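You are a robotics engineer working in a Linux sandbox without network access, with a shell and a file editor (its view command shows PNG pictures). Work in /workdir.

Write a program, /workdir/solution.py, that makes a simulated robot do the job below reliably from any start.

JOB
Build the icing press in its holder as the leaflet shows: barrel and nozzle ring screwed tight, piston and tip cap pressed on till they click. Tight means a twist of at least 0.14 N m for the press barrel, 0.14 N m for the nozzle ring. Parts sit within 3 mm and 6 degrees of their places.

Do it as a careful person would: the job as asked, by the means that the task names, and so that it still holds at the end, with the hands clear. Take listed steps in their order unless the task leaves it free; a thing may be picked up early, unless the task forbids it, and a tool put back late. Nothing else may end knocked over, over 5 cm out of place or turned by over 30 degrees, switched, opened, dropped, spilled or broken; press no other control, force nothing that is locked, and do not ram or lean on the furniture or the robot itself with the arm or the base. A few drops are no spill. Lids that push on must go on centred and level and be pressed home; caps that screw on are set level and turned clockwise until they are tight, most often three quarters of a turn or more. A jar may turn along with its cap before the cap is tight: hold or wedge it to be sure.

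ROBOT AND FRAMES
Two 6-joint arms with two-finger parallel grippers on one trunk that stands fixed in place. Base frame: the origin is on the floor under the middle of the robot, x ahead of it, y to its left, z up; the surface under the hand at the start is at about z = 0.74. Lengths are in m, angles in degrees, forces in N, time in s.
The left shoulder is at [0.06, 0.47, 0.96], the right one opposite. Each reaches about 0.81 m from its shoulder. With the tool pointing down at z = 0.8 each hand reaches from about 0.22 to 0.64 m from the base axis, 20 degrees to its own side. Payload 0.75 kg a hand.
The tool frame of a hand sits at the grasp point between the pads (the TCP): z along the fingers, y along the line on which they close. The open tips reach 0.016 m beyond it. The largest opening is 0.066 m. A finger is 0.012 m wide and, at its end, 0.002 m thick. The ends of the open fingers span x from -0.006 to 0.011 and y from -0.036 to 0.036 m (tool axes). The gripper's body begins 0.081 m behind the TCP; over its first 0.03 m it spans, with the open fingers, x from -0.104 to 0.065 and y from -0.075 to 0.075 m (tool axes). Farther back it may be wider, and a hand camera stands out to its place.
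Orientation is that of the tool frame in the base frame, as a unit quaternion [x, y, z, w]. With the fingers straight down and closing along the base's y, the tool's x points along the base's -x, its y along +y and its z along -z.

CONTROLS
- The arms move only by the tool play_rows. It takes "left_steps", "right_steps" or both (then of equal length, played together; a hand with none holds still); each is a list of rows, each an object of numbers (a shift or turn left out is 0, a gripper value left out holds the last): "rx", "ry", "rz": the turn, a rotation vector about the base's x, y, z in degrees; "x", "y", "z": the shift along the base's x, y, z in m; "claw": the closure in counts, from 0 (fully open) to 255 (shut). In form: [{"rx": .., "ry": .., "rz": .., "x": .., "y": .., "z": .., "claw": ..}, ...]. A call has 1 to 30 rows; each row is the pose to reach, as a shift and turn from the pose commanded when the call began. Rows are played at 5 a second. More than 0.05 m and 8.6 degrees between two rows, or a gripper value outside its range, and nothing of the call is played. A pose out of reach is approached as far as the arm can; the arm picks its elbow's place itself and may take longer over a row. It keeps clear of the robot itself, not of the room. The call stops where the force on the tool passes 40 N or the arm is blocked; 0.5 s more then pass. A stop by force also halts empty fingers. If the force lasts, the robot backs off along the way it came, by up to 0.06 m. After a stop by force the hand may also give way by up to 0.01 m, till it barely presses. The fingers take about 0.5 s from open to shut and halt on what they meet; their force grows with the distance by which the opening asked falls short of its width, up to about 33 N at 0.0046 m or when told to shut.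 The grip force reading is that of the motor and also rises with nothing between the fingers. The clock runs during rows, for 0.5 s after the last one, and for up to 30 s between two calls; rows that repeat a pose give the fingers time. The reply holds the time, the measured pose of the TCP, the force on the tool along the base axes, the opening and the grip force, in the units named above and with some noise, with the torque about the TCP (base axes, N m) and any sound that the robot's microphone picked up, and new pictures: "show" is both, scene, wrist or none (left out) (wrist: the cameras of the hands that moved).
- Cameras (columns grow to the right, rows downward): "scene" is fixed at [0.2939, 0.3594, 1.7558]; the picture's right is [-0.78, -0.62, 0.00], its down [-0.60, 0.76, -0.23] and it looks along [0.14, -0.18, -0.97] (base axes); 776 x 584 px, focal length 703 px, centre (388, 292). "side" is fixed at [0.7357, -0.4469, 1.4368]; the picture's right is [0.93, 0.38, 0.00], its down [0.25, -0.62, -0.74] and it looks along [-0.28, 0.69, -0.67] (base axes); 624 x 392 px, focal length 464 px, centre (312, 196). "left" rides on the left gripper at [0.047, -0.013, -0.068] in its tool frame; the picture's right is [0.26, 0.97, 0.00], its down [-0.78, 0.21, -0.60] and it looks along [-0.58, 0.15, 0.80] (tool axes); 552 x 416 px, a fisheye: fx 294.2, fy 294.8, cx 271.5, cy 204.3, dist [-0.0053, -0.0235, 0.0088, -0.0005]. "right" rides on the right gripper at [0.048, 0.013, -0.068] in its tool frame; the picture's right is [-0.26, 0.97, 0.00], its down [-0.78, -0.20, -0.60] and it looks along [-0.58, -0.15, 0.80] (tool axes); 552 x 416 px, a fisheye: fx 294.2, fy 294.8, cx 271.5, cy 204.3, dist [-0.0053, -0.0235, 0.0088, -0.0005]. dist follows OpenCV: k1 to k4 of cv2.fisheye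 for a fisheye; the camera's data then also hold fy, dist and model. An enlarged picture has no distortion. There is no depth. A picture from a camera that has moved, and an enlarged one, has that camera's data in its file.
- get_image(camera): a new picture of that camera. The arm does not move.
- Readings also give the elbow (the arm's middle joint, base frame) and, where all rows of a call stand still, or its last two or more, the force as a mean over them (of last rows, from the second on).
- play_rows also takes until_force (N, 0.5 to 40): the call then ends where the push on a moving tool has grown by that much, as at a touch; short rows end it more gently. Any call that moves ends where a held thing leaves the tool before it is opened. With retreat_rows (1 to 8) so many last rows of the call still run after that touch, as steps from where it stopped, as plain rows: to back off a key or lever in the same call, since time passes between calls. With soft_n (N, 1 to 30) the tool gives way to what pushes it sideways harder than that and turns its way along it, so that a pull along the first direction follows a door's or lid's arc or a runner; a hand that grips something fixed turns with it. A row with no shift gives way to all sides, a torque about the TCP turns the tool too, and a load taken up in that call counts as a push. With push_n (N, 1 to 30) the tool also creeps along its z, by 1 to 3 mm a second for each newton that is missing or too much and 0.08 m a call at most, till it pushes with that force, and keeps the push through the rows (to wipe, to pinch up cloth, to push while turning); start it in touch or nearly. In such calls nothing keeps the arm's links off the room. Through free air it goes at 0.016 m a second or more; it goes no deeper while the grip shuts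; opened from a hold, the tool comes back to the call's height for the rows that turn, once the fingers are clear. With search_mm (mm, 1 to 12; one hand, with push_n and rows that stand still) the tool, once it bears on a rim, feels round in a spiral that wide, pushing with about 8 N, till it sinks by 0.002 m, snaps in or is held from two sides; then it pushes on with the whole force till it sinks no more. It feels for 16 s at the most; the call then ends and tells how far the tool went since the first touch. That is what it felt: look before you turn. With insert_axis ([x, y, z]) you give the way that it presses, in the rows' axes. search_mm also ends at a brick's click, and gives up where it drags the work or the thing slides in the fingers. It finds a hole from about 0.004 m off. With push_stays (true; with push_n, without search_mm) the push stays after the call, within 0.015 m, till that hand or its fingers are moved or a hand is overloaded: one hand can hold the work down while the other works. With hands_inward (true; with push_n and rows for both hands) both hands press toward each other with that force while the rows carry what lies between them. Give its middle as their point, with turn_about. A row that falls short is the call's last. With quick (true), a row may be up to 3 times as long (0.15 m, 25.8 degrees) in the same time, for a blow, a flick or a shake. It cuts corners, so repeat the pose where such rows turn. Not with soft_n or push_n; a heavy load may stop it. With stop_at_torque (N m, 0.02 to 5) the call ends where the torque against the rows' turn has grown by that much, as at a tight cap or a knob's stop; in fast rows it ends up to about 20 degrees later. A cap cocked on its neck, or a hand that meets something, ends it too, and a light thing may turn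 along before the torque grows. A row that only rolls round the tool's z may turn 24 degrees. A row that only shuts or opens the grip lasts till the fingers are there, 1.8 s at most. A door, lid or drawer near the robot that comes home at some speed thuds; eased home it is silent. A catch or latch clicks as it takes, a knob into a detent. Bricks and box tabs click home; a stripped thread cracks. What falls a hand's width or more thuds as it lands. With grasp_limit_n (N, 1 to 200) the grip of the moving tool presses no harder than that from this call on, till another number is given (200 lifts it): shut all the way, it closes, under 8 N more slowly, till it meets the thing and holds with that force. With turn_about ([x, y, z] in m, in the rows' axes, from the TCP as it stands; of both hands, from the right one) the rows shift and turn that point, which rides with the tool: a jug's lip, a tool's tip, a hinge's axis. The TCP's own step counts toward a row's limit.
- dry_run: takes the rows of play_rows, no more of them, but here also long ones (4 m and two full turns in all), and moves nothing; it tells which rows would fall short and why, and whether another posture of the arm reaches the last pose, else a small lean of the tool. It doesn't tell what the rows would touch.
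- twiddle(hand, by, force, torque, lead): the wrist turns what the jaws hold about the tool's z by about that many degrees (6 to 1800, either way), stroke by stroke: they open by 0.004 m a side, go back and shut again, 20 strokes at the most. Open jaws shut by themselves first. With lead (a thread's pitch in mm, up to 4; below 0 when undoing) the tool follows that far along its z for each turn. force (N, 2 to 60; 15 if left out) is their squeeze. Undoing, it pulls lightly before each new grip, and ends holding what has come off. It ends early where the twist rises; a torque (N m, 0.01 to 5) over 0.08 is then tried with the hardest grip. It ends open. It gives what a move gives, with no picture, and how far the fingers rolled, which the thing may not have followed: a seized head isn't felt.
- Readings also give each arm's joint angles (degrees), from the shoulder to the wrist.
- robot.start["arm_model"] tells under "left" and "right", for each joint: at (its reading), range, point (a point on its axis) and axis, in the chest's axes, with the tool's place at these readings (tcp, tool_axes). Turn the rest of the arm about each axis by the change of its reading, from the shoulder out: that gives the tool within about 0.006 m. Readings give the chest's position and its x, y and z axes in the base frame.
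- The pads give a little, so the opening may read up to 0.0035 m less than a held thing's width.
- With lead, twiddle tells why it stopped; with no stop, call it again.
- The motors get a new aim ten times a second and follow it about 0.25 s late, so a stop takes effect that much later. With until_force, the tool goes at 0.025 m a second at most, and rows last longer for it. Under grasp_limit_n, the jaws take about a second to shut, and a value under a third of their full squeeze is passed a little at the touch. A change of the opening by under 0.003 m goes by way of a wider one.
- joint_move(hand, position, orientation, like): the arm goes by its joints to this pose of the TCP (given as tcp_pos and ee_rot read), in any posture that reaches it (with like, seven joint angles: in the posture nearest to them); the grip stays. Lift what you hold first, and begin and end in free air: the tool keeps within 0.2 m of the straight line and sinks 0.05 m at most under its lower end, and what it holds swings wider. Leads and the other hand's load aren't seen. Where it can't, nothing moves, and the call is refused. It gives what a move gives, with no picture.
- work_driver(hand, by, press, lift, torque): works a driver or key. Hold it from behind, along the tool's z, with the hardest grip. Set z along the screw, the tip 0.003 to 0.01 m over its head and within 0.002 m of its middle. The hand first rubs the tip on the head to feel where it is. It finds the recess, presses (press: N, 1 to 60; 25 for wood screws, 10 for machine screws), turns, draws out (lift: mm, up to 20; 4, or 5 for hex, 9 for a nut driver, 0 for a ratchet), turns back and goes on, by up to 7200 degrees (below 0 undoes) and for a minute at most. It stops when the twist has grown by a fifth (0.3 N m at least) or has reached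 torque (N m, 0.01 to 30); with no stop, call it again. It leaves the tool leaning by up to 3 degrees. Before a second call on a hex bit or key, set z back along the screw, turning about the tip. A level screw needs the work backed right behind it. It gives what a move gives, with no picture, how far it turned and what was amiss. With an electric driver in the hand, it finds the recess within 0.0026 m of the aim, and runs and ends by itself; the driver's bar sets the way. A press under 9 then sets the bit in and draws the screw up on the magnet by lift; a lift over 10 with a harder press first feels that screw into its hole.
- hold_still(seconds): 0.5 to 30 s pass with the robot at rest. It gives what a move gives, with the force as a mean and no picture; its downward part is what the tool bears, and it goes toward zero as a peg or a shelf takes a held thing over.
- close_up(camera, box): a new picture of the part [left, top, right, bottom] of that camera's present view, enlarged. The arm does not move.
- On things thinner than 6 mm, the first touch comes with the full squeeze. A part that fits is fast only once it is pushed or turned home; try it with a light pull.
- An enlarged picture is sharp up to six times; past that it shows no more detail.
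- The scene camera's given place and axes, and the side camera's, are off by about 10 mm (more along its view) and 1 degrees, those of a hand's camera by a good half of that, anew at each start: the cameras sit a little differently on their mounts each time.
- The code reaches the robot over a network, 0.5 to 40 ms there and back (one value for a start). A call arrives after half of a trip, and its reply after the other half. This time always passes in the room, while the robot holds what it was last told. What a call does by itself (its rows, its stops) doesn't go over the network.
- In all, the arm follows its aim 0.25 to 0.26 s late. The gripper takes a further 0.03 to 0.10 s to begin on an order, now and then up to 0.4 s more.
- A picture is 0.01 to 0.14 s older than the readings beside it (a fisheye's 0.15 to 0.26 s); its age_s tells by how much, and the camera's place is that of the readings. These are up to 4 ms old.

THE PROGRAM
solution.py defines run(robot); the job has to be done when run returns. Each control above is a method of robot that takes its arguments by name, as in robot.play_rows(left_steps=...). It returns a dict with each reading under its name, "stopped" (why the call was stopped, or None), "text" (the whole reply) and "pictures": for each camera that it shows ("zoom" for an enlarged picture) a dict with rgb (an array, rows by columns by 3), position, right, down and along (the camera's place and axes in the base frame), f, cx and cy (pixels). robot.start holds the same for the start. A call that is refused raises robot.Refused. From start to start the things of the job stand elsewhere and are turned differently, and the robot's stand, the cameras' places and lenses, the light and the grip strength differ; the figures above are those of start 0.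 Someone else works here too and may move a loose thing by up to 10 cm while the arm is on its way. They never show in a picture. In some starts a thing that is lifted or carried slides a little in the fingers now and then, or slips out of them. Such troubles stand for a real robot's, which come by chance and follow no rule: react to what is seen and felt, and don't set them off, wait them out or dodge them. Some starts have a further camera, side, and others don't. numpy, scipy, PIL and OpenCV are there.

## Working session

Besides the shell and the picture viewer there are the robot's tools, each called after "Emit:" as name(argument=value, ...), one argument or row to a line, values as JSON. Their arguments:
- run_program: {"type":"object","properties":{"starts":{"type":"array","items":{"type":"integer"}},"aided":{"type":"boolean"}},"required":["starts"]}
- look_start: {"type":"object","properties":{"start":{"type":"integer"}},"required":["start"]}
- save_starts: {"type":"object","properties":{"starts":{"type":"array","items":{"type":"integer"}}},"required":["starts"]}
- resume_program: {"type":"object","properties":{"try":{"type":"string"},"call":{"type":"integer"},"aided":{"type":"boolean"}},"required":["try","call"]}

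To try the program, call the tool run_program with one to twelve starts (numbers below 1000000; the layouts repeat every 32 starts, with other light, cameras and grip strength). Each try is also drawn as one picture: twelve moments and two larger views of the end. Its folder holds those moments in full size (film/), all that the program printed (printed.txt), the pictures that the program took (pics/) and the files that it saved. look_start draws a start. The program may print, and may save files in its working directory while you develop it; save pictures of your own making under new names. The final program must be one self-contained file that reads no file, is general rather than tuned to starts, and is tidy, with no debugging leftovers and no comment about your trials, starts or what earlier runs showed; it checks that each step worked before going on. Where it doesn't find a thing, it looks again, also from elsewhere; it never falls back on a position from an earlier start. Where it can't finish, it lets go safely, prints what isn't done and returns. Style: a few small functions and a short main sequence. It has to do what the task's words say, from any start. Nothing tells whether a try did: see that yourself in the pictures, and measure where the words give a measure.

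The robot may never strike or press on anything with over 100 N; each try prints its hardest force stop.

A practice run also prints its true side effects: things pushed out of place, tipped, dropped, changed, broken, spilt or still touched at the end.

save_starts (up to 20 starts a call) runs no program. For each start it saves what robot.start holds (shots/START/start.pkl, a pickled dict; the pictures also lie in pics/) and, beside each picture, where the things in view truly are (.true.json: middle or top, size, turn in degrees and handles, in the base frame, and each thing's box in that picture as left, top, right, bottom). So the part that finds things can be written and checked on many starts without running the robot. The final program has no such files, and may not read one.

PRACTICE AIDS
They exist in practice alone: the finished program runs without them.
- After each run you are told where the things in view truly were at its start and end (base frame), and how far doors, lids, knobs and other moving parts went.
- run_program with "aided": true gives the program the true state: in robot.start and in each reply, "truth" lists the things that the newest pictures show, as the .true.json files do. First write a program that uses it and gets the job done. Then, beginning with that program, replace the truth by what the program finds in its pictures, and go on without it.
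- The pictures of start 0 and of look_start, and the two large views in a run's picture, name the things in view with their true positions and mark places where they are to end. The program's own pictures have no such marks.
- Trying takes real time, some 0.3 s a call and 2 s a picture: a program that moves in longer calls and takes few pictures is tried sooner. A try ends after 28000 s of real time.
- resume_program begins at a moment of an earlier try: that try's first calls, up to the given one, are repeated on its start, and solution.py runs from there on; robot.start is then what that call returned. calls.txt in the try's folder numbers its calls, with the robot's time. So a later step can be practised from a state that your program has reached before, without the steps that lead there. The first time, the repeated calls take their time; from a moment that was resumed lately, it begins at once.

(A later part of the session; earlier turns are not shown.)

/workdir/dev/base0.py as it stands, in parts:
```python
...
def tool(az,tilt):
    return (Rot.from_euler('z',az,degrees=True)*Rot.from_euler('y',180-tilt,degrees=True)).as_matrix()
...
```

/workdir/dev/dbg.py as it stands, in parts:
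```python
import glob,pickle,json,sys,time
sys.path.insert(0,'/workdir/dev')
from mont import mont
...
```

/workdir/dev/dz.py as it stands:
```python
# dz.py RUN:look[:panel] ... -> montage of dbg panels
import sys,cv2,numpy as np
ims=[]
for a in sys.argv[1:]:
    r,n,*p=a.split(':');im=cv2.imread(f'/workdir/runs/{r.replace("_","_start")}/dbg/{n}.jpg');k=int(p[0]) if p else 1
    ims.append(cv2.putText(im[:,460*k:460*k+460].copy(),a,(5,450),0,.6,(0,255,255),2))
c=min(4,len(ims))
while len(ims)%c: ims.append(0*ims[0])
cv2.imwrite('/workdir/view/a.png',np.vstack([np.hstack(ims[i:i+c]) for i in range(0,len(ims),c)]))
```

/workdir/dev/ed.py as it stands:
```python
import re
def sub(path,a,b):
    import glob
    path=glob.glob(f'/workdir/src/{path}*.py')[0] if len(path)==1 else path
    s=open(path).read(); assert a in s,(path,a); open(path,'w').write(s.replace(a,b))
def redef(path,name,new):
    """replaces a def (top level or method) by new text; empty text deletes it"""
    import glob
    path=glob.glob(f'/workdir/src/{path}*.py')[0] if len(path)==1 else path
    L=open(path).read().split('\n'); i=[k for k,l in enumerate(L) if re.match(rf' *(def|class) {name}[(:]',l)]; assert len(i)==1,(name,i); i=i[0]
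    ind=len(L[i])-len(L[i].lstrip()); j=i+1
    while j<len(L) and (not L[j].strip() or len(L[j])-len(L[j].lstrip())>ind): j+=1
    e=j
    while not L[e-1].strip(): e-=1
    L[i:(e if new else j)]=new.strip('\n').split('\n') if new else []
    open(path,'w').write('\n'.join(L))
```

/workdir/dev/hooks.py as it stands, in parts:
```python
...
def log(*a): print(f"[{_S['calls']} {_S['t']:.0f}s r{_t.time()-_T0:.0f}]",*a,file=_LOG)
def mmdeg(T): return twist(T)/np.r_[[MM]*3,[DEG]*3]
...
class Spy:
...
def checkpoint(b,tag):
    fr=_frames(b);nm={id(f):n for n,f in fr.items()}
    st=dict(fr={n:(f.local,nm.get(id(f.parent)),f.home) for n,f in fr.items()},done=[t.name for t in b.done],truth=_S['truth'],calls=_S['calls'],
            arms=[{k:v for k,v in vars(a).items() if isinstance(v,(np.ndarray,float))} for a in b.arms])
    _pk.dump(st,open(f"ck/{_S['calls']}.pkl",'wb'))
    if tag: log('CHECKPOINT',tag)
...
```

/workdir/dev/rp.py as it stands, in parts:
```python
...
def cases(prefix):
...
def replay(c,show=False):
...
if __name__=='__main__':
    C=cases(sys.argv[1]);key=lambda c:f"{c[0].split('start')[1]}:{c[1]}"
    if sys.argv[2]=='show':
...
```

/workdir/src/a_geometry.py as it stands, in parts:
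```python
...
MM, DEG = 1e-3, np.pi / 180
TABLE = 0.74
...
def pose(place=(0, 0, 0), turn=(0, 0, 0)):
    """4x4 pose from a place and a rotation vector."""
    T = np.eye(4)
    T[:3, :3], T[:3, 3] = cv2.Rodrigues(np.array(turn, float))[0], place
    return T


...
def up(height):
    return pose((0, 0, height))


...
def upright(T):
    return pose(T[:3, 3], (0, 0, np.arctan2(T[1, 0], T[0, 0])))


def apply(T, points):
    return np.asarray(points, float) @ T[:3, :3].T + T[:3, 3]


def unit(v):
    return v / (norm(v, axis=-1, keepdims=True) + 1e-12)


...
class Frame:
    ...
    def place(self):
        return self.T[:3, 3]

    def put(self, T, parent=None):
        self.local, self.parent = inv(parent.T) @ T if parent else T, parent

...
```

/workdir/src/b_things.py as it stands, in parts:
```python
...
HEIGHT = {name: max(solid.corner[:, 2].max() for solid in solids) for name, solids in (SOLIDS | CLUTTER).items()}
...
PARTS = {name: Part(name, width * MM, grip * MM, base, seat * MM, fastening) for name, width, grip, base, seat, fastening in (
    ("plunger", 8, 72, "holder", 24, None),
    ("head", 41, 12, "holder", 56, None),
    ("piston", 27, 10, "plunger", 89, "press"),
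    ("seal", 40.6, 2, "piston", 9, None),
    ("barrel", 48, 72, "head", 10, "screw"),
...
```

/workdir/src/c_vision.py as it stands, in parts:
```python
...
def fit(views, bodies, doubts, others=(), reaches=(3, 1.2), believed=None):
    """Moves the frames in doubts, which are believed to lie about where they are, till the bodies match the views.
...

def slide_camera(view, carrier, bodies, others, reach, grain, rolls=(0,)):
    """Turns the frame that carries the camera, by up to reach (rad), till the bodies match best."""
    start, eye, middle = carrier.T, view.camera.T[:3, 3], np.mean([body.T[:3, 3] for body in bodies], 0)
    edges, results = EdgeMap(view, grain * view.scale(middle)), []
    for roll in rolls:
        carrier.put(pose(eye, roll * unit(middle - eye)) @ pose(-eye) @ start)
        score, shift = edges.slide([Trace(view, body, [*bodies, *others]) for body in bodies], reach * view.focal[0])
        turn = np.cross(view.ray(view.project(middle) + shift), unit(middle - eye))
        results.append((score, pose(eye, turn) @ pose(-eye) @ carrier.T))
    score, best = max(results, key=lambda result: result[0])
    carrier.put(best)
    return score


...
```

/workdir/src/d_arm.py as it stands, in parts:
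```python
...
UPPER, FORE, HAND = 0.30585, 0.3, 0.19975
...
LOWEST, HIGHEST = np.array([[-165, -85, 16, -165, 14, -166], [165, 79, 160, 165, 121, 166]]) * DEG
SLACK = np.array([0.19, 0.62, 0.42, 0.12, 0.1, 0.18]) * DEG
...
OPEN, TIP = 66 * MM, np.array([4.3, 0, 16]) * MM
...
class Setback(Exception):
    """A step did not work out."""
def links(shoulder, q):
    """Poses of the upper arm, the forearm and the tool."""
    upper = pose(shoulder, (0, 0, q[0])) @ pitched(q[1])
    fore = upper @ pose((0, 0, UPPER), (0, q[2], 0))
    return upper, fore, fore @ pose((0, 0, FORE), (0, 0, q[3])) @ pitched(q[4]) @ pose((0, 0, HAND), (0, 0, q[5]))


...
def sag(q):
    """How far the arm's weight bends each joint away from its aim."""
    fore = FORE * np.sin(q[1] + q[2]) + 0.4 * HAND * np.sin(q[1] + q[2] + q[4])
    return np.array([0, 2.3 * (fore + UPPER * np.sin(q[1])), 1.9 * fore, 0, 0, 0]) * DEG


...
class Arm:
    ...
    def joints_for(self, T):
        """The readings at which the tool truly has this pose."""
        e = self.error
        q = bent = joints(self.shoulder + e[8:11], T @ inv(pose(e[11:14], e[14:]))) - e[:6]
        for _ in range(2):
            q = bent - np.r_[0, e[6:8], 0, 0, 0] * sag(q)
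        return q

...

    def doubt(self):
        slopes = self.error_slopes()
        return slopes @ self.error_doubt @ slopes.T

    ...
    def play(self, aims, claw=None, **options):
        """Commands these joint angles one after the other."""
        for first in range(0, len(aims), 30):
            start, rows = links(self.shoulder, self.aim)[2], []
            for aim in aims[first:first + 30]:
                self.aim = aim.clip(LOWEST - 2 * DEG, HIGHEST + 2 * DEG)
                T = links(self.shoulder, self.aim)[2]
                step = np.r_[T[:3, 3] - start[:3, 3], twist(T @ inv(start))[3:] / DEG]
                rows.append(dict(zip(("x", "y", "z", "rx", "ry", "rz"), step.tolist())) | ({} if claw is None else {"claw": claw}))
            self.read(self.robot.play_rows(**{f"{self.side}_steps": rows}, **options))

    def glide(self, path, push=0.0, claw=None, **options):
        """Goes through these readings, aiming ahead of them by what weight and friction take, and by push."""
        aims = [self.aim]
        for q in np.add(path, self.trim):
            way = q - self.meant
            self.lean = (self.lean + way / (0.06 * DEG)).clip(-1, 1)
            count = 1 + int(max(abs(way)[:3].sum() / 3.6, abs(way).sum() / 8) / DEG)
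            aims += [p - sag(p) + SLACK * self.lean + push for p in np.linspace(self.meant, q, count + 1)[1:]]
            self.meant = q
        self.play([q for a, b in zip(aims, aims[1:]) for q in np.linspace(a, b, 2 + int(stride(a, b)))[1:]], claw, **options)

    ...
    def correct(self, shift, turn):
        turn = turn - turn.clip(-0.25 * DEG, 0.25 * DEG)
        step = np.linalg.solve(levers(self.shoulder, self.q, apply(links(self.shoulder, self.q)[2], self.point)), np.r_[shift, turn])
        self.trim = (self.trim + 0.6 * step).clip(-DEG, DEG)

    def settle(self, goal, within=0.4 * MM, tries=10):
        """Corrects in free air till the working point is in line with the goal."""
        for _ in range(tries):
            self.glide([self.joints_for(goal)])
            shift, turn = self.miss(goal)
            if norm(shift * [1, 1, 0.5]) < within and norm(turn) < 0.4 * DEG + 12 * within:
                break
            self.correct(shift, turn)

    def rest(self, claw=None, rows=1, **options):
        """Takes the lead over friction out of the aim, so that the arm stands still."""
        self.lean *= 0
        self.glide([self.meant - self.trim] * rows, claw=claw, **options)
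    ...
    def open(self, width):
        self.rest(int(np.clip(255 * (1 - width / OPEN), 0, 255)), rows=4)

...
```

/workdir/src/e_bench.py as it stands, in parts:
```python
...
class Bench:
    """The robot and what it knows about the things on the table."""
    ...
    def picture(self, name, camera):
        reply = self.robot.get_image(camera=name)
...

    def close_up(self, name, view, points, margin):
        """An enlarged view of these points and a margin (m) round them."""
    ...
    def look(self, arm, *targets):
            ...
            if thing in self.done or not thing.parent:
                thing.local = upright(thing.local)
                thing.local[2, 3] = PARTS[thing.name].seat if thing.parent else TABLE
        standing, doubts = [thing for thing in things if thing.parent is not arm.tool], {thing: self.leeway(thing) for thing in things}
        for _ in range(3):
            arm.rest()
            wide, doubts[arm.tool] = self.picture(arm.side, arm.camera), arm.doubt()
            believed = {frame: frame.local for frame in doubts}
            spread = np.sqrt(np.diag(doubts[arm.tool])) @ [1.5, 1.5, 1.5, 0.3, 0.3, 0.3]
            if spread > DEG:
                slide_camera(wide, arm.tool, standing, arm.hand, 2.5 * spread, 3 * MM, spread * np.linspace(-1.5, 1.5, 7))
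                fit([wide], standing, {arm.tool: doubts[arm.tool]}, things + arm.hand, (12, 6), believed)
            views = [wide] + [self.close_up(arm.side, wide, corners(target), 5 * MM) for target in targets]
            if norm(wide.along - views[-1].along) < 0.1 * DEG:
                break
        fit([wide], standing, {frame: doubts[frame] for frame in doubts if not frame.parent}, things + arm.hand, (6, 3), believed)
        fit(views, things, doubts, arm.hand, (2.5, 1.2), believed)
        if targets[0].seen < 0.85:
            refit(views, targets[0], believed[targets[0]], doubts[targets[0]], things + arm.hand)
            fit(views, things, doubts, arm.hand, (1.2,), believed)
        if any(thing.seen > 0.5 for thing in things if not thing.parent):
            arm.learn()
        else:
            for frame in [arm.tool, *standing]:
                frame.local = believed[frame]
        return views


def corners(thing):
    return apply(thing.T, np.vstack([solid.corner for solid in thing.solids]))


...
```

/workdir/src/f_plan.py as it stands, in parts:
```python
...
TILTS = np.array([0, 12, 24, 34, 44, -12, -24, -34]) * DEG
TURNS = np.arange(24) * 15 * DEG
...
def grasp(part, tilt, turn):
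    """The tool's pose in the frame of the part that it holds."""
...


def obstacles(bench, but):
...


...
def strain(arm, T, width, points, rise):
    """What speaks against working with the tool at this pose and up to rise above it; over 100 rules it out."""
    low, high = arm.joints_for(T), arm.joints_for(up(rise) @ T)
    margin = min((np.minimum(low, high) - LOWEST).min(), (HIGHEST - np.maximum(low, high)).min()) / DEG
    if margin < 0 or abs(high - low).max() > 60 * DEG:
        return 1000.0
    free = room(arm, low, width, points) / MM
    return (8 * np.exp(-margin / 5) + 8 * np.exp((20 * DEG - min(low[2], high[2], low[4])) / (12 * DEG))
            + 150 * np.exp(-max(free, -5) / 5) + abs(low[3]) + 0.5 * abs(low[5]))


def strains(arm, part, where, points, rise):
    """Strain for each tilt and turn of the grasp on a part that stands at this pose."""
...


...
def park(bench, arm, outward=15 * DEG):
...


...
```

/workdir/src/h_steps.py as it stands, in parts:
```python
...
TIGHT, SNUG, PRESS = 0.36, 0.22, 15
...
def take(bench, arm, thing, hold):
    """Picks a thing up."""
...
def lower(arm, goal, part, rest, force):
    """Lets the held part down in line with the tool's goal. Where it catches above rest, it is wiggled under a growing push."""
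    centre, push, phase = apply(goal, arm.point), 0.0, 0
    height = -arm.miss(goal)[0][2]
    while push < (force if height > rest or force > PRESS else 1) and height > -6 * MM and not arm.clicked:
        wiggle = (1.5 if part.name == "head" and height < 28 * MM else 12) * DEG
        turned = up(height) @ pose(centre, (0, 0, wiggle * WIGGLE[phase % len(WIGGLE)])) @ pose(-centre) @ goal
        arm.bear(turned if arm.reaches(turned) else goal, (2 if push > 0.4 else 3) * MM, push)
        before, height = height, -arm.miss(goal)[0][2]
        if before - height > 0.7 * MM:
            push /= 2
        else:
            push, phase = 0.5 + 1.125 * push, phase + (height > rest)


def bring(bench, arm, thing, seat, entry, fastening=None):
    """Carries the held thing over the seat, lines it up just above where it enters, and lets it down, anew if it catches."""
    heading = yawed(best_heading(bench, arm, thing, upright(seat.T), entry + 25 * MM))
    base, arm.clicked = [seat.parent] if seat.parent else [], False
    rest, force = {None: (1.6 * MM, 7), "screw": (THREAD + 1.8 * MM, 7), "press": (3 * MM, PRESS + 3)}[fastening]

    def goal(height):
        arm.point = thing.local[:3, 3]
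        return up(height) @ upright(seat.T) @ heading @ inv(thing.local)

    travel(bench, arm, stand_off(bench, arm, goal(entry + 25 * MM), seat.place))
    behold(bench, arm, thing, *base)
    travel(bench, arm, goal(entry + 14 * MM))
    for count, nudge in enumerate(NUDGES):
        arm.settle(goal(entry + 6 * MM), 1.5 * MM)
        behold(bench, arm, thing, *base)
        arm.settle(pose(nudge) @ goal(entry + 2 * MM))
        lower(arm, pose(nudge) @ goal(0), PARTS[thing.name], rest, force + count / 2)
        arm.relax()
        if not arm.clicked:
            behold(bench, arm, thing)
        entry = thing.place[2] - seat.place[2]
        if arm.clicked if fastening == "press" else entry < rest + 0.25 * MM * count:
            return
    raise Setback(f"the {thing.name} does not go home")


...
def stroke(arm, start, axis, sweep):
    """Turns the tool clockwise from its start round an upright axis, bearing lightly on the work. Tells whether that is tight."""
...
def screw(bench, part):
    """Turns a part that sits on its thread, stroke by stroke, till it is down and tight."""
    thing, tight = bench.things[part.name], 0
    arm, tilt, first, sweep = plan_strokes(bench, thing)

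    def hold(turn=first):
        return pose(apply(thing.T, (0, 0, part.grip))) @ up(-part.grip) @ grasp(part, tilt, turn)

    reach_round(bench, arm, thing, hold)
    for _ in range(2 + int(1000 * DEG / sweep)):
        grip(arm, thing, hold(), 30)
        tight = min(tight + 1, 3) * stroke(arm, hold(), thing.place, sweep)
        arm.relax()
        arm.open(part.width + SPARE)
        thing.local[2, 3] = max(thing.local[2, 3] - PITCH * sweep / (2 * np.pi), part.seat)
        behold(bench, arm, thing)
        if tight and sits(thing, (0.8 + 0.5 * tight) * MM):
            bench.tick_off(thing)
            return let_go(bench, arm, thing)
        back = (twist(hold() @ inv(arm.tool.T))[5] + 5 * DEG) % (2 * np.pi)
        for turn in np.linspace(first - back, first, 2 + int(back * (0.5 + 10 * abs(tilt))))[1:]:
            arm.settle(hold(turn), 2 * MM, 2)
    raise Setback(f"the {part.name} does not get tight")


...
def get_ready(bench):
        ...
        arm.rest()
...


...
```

```bash
cd /workdir; ./sm 029
```

```text
== 029_start1 116:plunger 216:head 271:snap 283:piston 320:SETBACK the fingers have not got the seal 417:seal 814:barrel 896:nozzle 1255:ring 1357:snap 1378:cap 1385:END  lowers=9
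== 029_start19 128:plunger 239:head 319:snap 329:piston 412:seal 426:SETBACK the barrel is not where it should be 785:barrel 873:nozzle 1277:ring 1342:snap 1353:cap 1360:END  lowers=8
== 029_start2 113:plunger 227:head 285:snap 297:piston 382:seal 717:barrel 801:nozzle 1199:ring 1285:snap 1296:cap 1303:END  lowers=8
== 029_start23 121:plunger 274:head 341:snap 353:piston 446:seal 853:barrel 941:nozzle 1370:ring 1439:snap 1448:cap 1454:END  lowers=10
== 029_start26 119:plunger 213:head 274:snap 283:piston 350:seal 733:barrel 903:nozzle 1289:ring 1356:snap 1368:cap 1375:END  lowers=9
== 029_start29 113:plunger 240:head 299:snap 308:piston 378:seal 625:barrel 737:nozzle 781:stopped: stopped in row 11 (left hand): the held thing left the tool; the commanded pose is now the measur 781:SETBACK the left arm stopped: stopped in row 11 (left hand): the held thing left the tool; the commanded p 788:SETBACK the ring is not where it should be 842:SETBACK not found: ring 846:END  lowers=7
== 029_start3 110:plunger 216:head 235:SETBACK the fingers have not got the piston 300:snap 310:piston 382:seal 623:barrel 766:nozzle 982:ring 995:SETBACK the cap is not where it should be 1176:SETBACK the cap is not where it should be 1185:SETBACK the cap is not where it should be 1243:SETBACK not found: cap 1247:END  lowers=13
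== 029_start31 160:plunger 271:head 329:snap 339:piston 435:seal 806:barrel 903:nozzle 1303:ring 1334:stopped: stopped in row 24 (right hand): the held thing left the tool; the commanded pose is now the meas 1334:SETBACK the right arm stopped: stopped in row 24 (right hand): the held thing left the tool; the commande 2794:END  lowers=9
== 029_start8 124:plunger 238:head 298:snap 308:piston 372:seal 741:barrel 988:nozzle 1405:ring 1544:snap 1554:cap 1560:END  lowers=13
== 029_start9 151:plunger 267:head 284:SETBACK the piston is not where it should be 356:snap 366:piston 442:seal 841:barrel 924:nozzle 1313:ring 1384:snap 1395:cap 1402:END  lowers=9
```

```bash
cd /workdir; cp solution.py dev/sol_029.py; W=170 ./lg 029_start3 970 24; echo; W=170 ./lg 029_start29 770 5; echo;  W=170 ./lg 029_start31 1325 22 | grep -v confirm;  W=170 ./lg 029_start31 1500 8
```

```text
[982] L72 l w60.5 ring 0.74/196 [-0.5 -0.5 157 0.2 -0.1] T [0 -1] z157 tilt0 
[982] CHECKPOINT ring
[982] PLAN cap right tilt 44 [58.9 63.8 65.5 -46.6 70.2 126.2] None
[992] L73 r w42.2 cap 0.30/174 [31.4 -305.7 0 0 0] T [37 -306] z0 tilt0 cap0.3
[995] L74 r w42.2 cap 0.09/174 [30.2 -303.5 0 0 0] T [37 -306] z0 tilt0 cap0.1
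[995] SETBACK the cap is not where it should be
[1005] confirm scene holder True 0.91/197 [437.2 179.9] [0.393, 0.161, 0.774]
[1006] confirm scene cap True 0.92/88 [467.5 -126.4] [0.43, -0.145, 0.75]
[1006] calib left [-0.5 -0.1 0.4 -2.1 -2.3 -2.2] [-0.1 -0] [45.5 26.7 1.1 -0.5 0.2 -0.1] [0.1 0.1 -0.1]
[1006] calib right [-1.7 0.2 -1 2.3 2.2 1.2] [-0.2 -0.1] [37.6 23.1 -2.3 0 -0.2 0.1] [-0.2 -0.3 0]
[1006] PLAN cap right tilt 44 [59.2 62.4 68.6 -48.3 67.4 125.8] None
[1013] L75 r w42 cap 0.91/174 [30.1 -306.1 -0 -0 0] T [37 -306] z0 tilt0 
[1018] L76 r w42 cap 0.86/172 [31.2 -306.2 0 -0 0] T [37 -306] z0 tilt0 
[1035] L77 r w25.2 cap 0.74/160 [29.7 -309.5 27 -0.3 1.4] ih [9.9 0 19.1 -38.8 0] T [36 -309] z27 tilt1 
[1041] L78 r w25.2 cap 0.77/174 [-20.1 -58.4 197.7 0.1 3.8] ih [9.7 0 20 -38 0.9] T [-19 -57] z195 tilt4 | nozzle 0.45/34 [-1.1 -0.3 168 0 0] T [-1 -1] z168 tilt0 noz0.5
[1060] L79 r w25.2 cap 0.77/168 [-19 -55 173.9 2.1 4] ih [9.6 0 20.1 -37.8 1] T [-19 -56] z174 tilt6 | nozzle 0.00/0 [-1 -0.8 168 0.1 -0.2] T [-1 -1] z168 tilt0 
[1070] lowered None [-23.8 -67.6 -32.7] [-2.1 -2.7 0.5]
[1074] L80 r w25.2 cap 0.75/150 [-31.9 -70.3 157.2 7.2 6] ih [10.5 0.1 18.3 -40 1.3] T [-29 -70] z155 tilt8 
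[1088] L81 r w25.2 cap 0.80/154 [-18.6 -47.3 121.9 0.2 3.9] ih [9.8 0 19.9 -38.2 0.8] T [-17 -48] z120 tilt4 | nozzle 0.00/0 [-0.9 -0 168 0.1 -0] T [-1 -1] z168 tilt0 hol
[1098] lowered None [-18.2 -51 -73.9] [1.4 3.7 -1.8]
[1102] L82 r w25.2 cap 0.73/154 [-24.1 -59.6 101.7 4.3 7.4] ih [9.8 0.1 19.8 -38.2 0.6] T [-22 -59] z99 tilt9 
[1116] L83 r w25.2 cap 0.75/156 [-20.6 -52.8 73.7 2.5 4.3] ih [9.8 0.1 19.7 -38.3 0.5] T [-18 -52] z78 tilt5 | nozzle 0.00/0 [-1.9 -0.5 168 -0.2 -0.1] T [-1 -1] z168 tilt
[1126] lowered None [-16.8 -47.5 -121.2] [1.1 5.4 -1.1]
[1130] L84 r w25.2 cap 0.76/156 [-23.2 -54.6 62.3 3.7 5.8] ih [9.7 0.1 19.8 -38.1 0.5] T [-21 -55] z61 tilt8 plu0.4

[780] L60 l w42.8 ring 0.88/304 [184.4 204.5 28.5 -0.5 0.3] ih [5.3 0.1 21.2 0.3 0.1] T [184 204] z28 tilt0 
[781] REPLY {'stopped': 'stopped in row 11 (left hand): the held thing left the tool; the commanded pose is now the measured one', 'heard': 'thud', 'stopped in row 11 (le
[781] SETBACK the left arm stopped: stopped in row 11 (left hand): the held thing left the tool; the commanded pose is now the measured one
[785] L61 l w0 ring 0.41/140 [185.8 205.1 209.8 7.6 -2.5] ih [5.7 0.4 15.3 -8.4 1.2] T [186 197] z-4 tilt90 rin0.4
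[788] L62 l w0 ring 0.44/142 [186.4 205.1 209.7 7.4 -1.7] ih [5.4 0.8 16 -8 1.8] T [186 197] z-4 tilt90 rin0.4

[1333] L80 r w25.2 cap 0.74/154 [85.2 -236.7 29.4 0.6 0.2] ih [9.6 0.2 18.6 -39.9 0.3] T [88 -237] z29 tilt0 
[1334] REPLY {'stopped': 'stopped in row 24 (right hand): the held thing left the tool; the commanded pose is now the measured one', 'heard': 'thud', 'stopped in row 24 (
[1334] SETBACK the right arm stopped: stopped in row 24 (right hand): the held thing left the tool; the commanded pose is now the measured one
[1340] L81 r w0 cap 0.52/38 [47 -117.3 266.8 10.7 4.7] ih [3.4 0.2 17.4 -43.5 1.7] T [55 -161] z0 tilt0 
[1343] L82 r w0 cap 0.45/14 [48.6 -116.8 270.9 8.1 3.4] ih [0.2 0.2 15.8 -41.6 1.3] T [55 -161] z0 tilt0 
[1348] L83 r w0 cap 0.50/14 [92.9 -231.8 54 -2.9 -3.9] ih [0.1 0.4 15.5 -40.4 1.6] T [55 -161] z0 tilt0 
[1351] L84 r w0 cap 0.55/14 [92.1 -232.7 54 -4.1 -7.3] ih [-0 0.4 15 -37.6 1.5] T [55 -161] z0 tilt0 
[1365] L85 r w0 cap 0.50/14 [87.9 -235.1 13.1 -1.7 -2] ih [-0.2 0.5 14.6 -36 1.5] T [55 -161] z0 tilt0 
[1368] L86 r w0 cap 0.50/14 [88 -234.3 13.7 -2.3 -3] ih [-0.2 0.5 14.4 -35.1 1.5] T [55 -161] z0 tilt0 
[2749] lowered None [0.8 -2.8 299.2] [3.8 1.6 0.1]
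[2753] L87 r w0 cap 0.50/14 [94 -240.4 312.1 0.2 -0.8] ih [-0.3 0.6 14.1 -34.6 1.6] T [55 -161] z0 tilt0 
[2756] L88 r w0 cap 0.50/14 [94 -240.2 312.9 -0 -1.1] ih [-0.4 0.7 14 -34.3 1.8] T [55 -161] z0 tilt0 
[2769] L89 r w0 cap 0.50/14 [86.1 -236 349.5 -2.8 -1.9] ih [-0.5 0.8 13.8 -33.9 1.9] T [55 -161] z0 tilt0 hea0.4
[2772] L90 r w0 cap 0.56/10 [86.2 -235.9 349.1 -3 -2.5] ih [-0.5 0.9 13.6 -33.3 1.9] T [55 -161] z0 tilt0 hea0.4
[2794] END
[2749] lowered None [0.8 -2.8 299.2] [3.8 1.6 0.1]
[2753] L87 r w0 cap 0.50/14 [94 -240.4 312.1 0.2 -0.8] ih [-0.3 0.6 14.1 -34.6 1.6] T [55 -161] z0 tilt0 
[2756] L88 r w0 cap 0.50/14 [94 -240.2 312.9 -0 -1.1] ih [-0.4 0.7 14 -34.3 1.8] T [55 -161] z0 tilt0 
[2769] L89 r w0 cap 0.50/14 [86.1 -236 349.5 -2.8 -1.9] ih [-0.5 0.8 13.8 -33.9 1.9] T [55 -161] z0 tilt0 hea0.4
[2772] L90 r w0 cap 0.56/10 [86.2 -235.9 349.1 -3 -2.5] ih [-0.5 0.9 13.6 -33.3 1.9] T [55 -161] z0 tilt0 hea0.4
[2794] END
```

```bash
cd /workdir; python dev/dz.py 029_3:73:0 029_3:73:1 029_3:74:0 029_3:74:1; python dev/ve.py 029 60 | tail -1 | sed 's/31:8[0-9] [^;]*; //g' | cut -c1-1500; W=150 ./lg 029_start1 300 6;  W=150 ./lg 029_start1 330 8 | grep seal | head -2
```

```text
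52; 1:26 piston seat [0.4 0.7 0.  0.2]; 1:46 barrel seat [0.5 0.7 0.3 0.8]; 19:35 barrel table [ 0.1 62.7 -0.   0. ]; 19:36 barrel table [  0.2 105.7   0.    0. ]; 19:82 cap hand [ 0.8  2.2 -0.3  4.5]; 2:79 cap hand [ 0.9  0.9 -1.2  6. ]; 26:56 nozzle hand [ 0.9  4.  -3.7  1.4]; 26:57 nozzle seat [ 0.9  0.8 -3.7  0. ]; 26:69 ring hand [ 0.8  1.4 -3.5  0.5]; 26:83 cap table [0.3 4.4 0.  0. ]; 26:87 cap hand [ 0.8  6.4  4.7 -2.3]; 26:88 cap hand [ 0.7  6.9  4.3 -1.3]; 29:14 head table [ 0.5  1.1 -0.   0. ]; 29:28 seal table [0.4 3.6 0.  0. ]; 29:61 ring hand [  0.4   8.1 213.8 -82. ]; 29:62 ring hand [  0.4   8.1 213.7 -82.4]; 3:17 head hand [ 0.9  0.4  2.5 -0.4]; 3:55 nozzle hand [ 0.9  1.4  2.3 -0.4]; 3:73 cap table [0.3 5.6 0.  0. ]; 3:74 cap table [0.1 7.2 0.  0. ]; 3:78 cap hand [ 0.8  1.8  2.7 -0.2]; 3:82 cap hand [ 0.7  2.2  2.7 -0.4]; 3:83 cap hand [ 0.8  2.7 -4.3 -0. ]; 3:85 cap hand [ 0.7  0.8  2.7 -0.7]; 3:86 cap hand [ 0.7 17.9  2.6  1.9]; 3:87 cap hand [ 0.  33.   2.2 -1.6]; 3:88 cap hand [ 0.  32.4  2.4 -1.8]; 3:89 cap hand [ 0.  32.6  2.2 -0.3]; 3:90 cap hand [ 0.  32.6  2.2 -0.3]; 31:27 piston hand [ 0.8  0.6  2.3 -0.9]; 31:90 cap hand [  0.6  81.1 349.1   3.9]; 8:12 plunger hand [ 0.9  1.6 -2.3  0.6]; 8:58 nozzle hand [ 0.8  2.3 -3.1  1.2]; 8:59 nozzle seat [ 0.8  1.6 -3.5  0.7]; 8:60 nozzle seat [ 0.9  1.5 -3.8  1.5]; 8:61 nozzle seat [ 0.9  1.6 -4.8  1.5]; 9:24 piston table [ 0.  72.3 -0.   0. ]; 9:25 piston table [ 0.  34.1  0.   0. ]; 9:43 barrel hand [ 0.8
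[320] SETBACK the fingers have not got the seal
[329] confirm scene holder True 0.84/262 [465.8 43.7] [0.472, 0.043, 0.774]
[330] confirm scene barrel True 0.88/308 [321.5 136.7] [0.329, 0.136, 0.793]
[331] confirm scene ring True 0.95/158 [473.2 327.1] [0.481, 0.326, 0.749]
[332] confirm scene seal True 0.93/148 [628.6 -84.4] [0.634, -0.084, 0.744]
[333] confirm scene cap True 0.92/88 [593.3 157.3] [0.601, 0.156, 0.75]
[332] confirm scene seal True 0.93/148 [628.6 -84.4] [0.634, -0.084, 0.744]
[334] PLAN seal right tilt 34 [32.8 77.5 31.7 0 39.4 7.2] None
```

View /workdir/view/a.png

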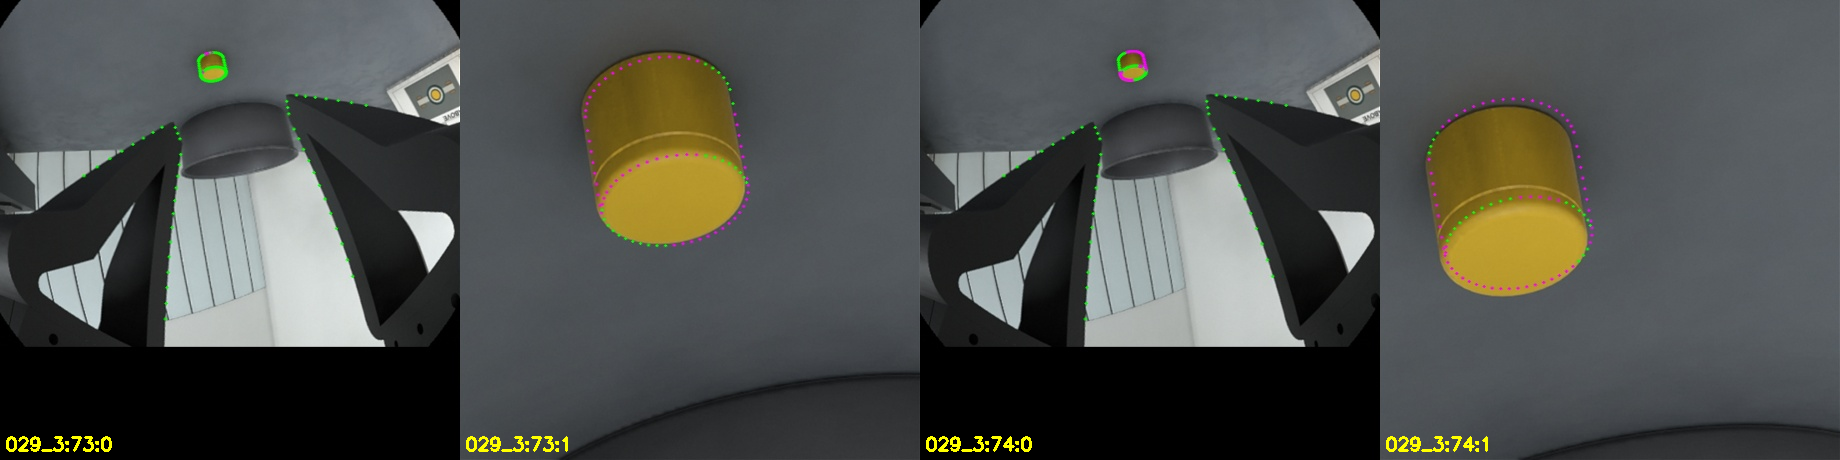

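```bash
cd /workdir; cat > /tmp/c.py <<'E'
import sys;sys.path.insert(0,'/workdir/dev')
from rp import *
C=[c for c in cases(sys.argv[1]) if f"{c[0].split('start')[1]}:{c[1]}" in sys.argv[2:]]
def spy(n):
    f=getattr(ll,n)
    def w(*a,**k):
        v=a[0][0] if isinstance(a[0],list) else a[0];tool=v.camera.parent;T=tool.T;r=f(*a,**k);print('  ',n,mmdeg(inv(T)@tool.T),[f'{t.name[:3]}{t.seen:.2f}/{t.in_sight}' for t in a[1] if t.in_sight] if n=='fit' else '');return r
    setattr(ll,n,w)
spy('fit');spy('slide_camera');ll.refit=lambda *a:0
for c in C: print(c[:2]);print(replay(c)[2])
E
python /tmp/c.py 029 3:73 26:57 | sed "s/np.float64//g; s/'//g" | cut -c1-170; python dev/dz.py 029_26:57:0 029_26:57:1 029_8:60:0 029_26:87:0
```

```text
(029_start26, 57)
   fit [ 2.  -0.  -2.3  0.  -0.   0.1] [bar0.42/28, noz0.90/112]
   fit [-1.3  0.3  1.2 -0.1 -0.1 -0.1] [hol0.33/4, bar0.75/96, noz0.90/240]
[(0.8991935483870968), (0.7323195373475241), (-3.667471517641104), (0.0), 0.26156083200000013]
(029_start3, 73)
   slide_camera [ 2.6 -2.9  1.1  2.8  2.3 -0.4] 
   fit [ 7.1 -6.7  5.  -1.  -2.4 -0.7] [cap0.19/87]
   fit [-0.3  1.3 -0.9 -0.3  0.1  0.1] [cap0.16/87]
   fit [ 0.6  0.5  2.5  0.  -0.2  0.1] [cap0.13/174]
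   fit [ 0.1 -0.3 -2.5 -0.2  0.1  0.1] [cap0.12/174]
[(0.12087912087912088), (5.591924017187488), (0.0), (0.0), 0.39411531099999997]
```

View /workdir/view/a.png

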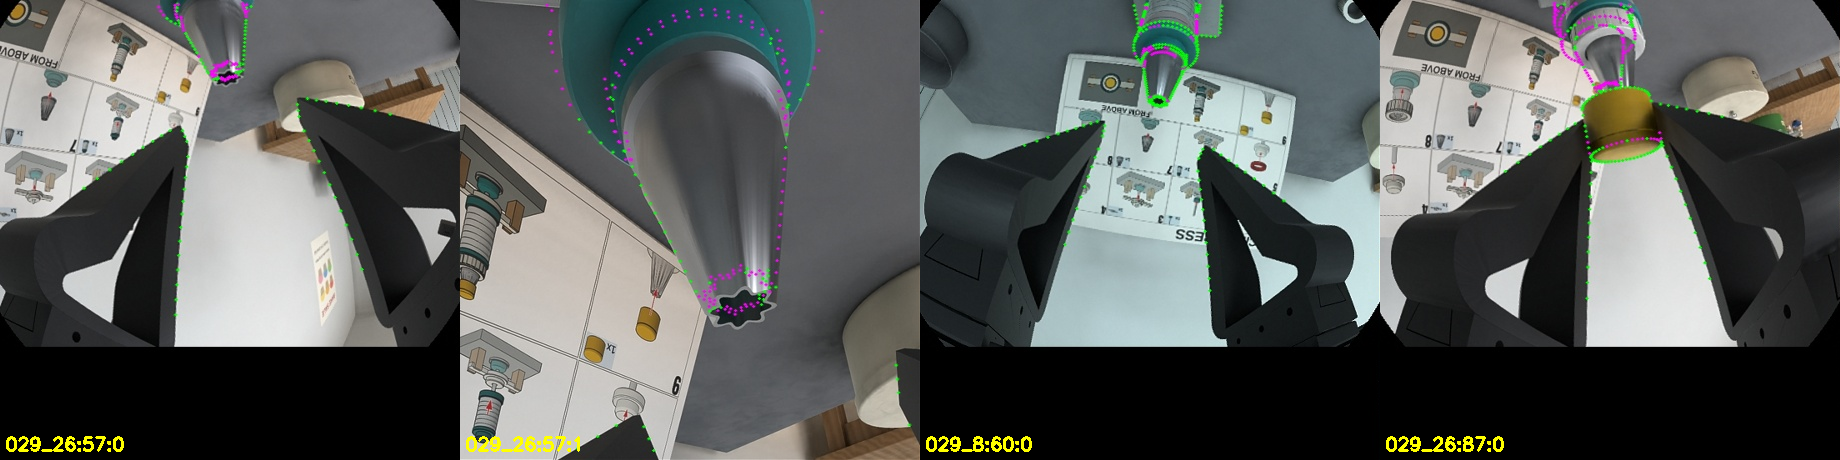

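```bash
cd /workdir; cat > /tmp/e1.py <<'E'
import sys; sys.path.insert(0,'/workdir/dev')
from ed import *
sub('e','''            spread = np.sqrt(np.diag(doubts[arm.tool])) @ [1.5, 1.5, 1.5, 0.3, 0.3, 0.3]
            if spread > DEG:
                slide_camera(wide, arm.tool, standing, arm.hand, 2.5 * spread, 3 * MM, spread * np.linspace(-1.5, 1.5, 7))
                fit([wide], standing, {arm.tool: doubts[arm.tool]}, things + arm.hand, (12, 6), believed)
''','''            take_bearings(wide, arm, standing, things + arm.hand)
''')
sub('e','''def corners(''','''def take_bearings(view, arm, landmarks, others):
    """Roughly places the tool by the landmarks in its camera's view, searching as widely as its pose is in doubt."""
    believed, leeway, results = arm.tool.local, arm.doubt(), []
    spread = np.sqrt(np.diag(leeway)) @ [1.5, 1.5, 1.5, 0.3, 0.3, 0.3]
    if spread > DEG:
        slide_camera(view, arm.tool, landmarks, others, 2.5 * spread, 3 * MM, spread * np.linspace(-1.5, 1.5, 7))
        for arm.tool.local, reaches in ((believed, (5,)), (arm.tool.local, (5,)), (arm.tool.local, (12, 5))):
            fit([view], landmarks, {arm.tool: leeway}, others, reaches, {arm.tool: believed})
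            results.append((sum(thing.seen * thing.in_sight for thing in landmarks), arm.tool.local))
        arm.tool.local = max(results, key=lambda result: result[0])[1]


def corners(''')
sub('e',"things + arm.hand, (6, 3), believed)","things + arm.hand, (5, 3), believed)")
sub('e',"if any(thing.seen > 0.5 for thing in things if not thing.parent):","if any(thing.seen > 0.5 for thing in standing):")
sub('d','''                break
            self.correct(shift, turn)
''','''                return
            self.correct(shift, turn)
        if norm(shift) > 12 * MM:
            raise Setback(f"the {self.side} arm falls short")
''')
sub('d','''    def doubt(self):''','''    def leaned(self, T):
        """The pose, leaned about the working point by the few degrees that the elbow may need to reach it."""
        point = apply(T, self.point)
        for _ in range(7):
            if self.joints_for(T)[2] < LOWEST[2]:
                T = pose(point, DEG * unit(np.cross(self.shoulder - point, T[:3, 2]))) @ pose(-point) @ T
        return T

    def doubt(self):''')
sub('d',"self.aim = aim.clip(LOWEST - 2 * DEG, HIGHEST + 2 * DEG)\n                T = links(self.shoulder, self.aim)[2]","T = links(self.shoulder, self.aim)[2]")
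sub('d',"for aim in aims[first:first + 30]:","for self.aim in aims[first:first + 30]:")
sub('d',"aims += [p - sag(p) + SLACK * self.lean + push for p in np.linspace(self.meant, q, count + 1)[1:]]","aims += [(p - sag(p) + SLACK * self.lean + push).clip(LOWEST - 2 * DEG, HIGHEST + 2 * DEG)\n                     for p in np.linspace(self.meant, q, count + 1)[1:]]")
sub('f',"        return 1000.0\n","        return 1000 + norm(T[:3, 3] - HAND * T[:3, 2] - arm.shoulder) / MM - margin\n")
sub('f',"+ 8 * np.exp((20 * DEG","+ 12 * np.exp((20 * DEG")
sub('h',"        return up(height) @ upright(seat.T) @ heading @ inv(thing.local)","        return arm.leaned(up(height) @ upright(seat.T) @ heading @ inv(thing.local))")
sub('h',"        entry = thing.place[2] - seat.place[2]\n","        entry = max(thing.place[2] - seat.place[2], 0)\n")
sub('h',"    while push < (force if height > rest or force > PRESS else 1) and height > -6 * MM and not arm.clicked:","    while push < (force if height > rest or force > PRESS else 1) and height > -6 * MM and phase < 60 and not arm.clicked:")
sub('h',"        return pose(apply(thing.T, (0, 0, part.grip))) @ up(-part.grip) @ grasp(part, tilt, turn)","        return pose(axis()) @ grasp(part, tilt, turn)")
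sub('h',"    def hold(turn=first):",'''    def axis():
        return thing.place + (bench.holder.place - thing.place) * [0.5, 0.5, 0]

    def hold(turn=first):''')
sub('h',"stroke(arm, hold(), thing.place, sweep)","stroke(arm, hold(), axis(), sweep)")
E
python /tmp/e1.py; python dev/rp.py 029 0 3:73 26:56 26:57 26:69 26:83 26:87 8:58 8:59 8:60 29:14 29:28 1:26 1:46 | tail -1
cat > dev/x7.py <<'E'
def run(robot):
  try:
    b=Bench(Spy(robot));get_ready(b);rs=np.random.RandomState(int(b.holder.place[0]*1e6))
    for n in sorted(PARTS,key=lambda n:-HEIGHT[n]):
      t=b.things[n]
      try:
        pts=obstacles(b,[t]);c,a,i=min(((s.min(),a,s.argmin()) for a in b.arms for s in [strains(a,PARTS[n],t.T,pts,.06)]),key=lambda x:x[0])
        take(b,a,t,grasp(PARTS[n],TILTS[i//24],TURNS[i%24]));h=rs.uniform(.03,.16)
        a.glide([a.joints_for(up(h)@a.tool.T)]);q=a.joints_for(a.tool.T);q[0]+=rs.uniform(-5,5)*DEG;q[5]+=rs.uniform(-20,20)*DEG
        a.glide([q],claw=int(255*(1-(PARTS[n].width+2*MM)/OPEN)));t.put(t.home);b.robot.get_image(camera='scene');park(b,a);b.robot.get_image(camera='scene');x=_S['truth'][n]
        log('DROP',n,f"h{h*1e3+30:.0f} tilt{x['tilt']} z{(x['centre'][2]-TABLE)*1e3:.0f}");t.put(pose(b.holder.place+(np.array(x['centre'])-_S['truth']['holder']['centre'])*[1,1,0]))
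      except Setback: t.put(t.home);a.open(OPEN);park(b,a)
    checkpoint(b,'dropped');v=b.picture('scene',b.cameras['scene']);out={}
    for n in PARTS:
        out[n]=(b.close_up('scene',v,b.things[n].place+np.array([[0,0,.02]]),.02+(.06 if n in('head','barrel','plunger') else .025)),_S['truth'][n],b.things[n].place)
    d=lambda v:{k:x for k,x in vars(v).items() if k not in('camera','lab')}
    _pk.dump(dict(cam=b.cameras['scene'].T,wide=d(v),parts={n:(d(z),t,p) for n,(z,t,p) in out.items()}),open('drops.pkl','wb'))
  except Exception: log('CRASH',_tb.format_exc(limit=-3))
E
./mk dev/x7.py
```

```text
13; 1:26 piston seat 0.47 [0.6 0.  0.2]; 1:46 barrel seat 0.50 [0.7 0.3 0.8]; 26:56 nozzle hand 0.93 [ 3.5 -3.5  1.3]; 26:57 nozzle seat 0.90 [ 2.6 -3.9  1.5]; 26:69 ring hand 0.79 [ 1.4 -3.5  0.5]; 26:83 cap table 0.92 [ 4.8 -0.   0. ]; 26:87 cap hand 0.79 [ 1.2  1.2 -1.5]; 29:14 head table 0.55 [ 1.3 -0.   0. ]; 29:28 seal table 0.50 [ 1.8 -0.   0. ]; 3:73 cap table 0.92 [ 6.1 -0.   0. ]; 8:58 nozzle hand 0.82 [ 2.3 -3.   1.1]; 8:59 nozzle seat 0.85 [ 1.6 -3.6  0.8]; 8:60 nozzle seat 0.86 [ 1.5 -3.8  1.5]
```

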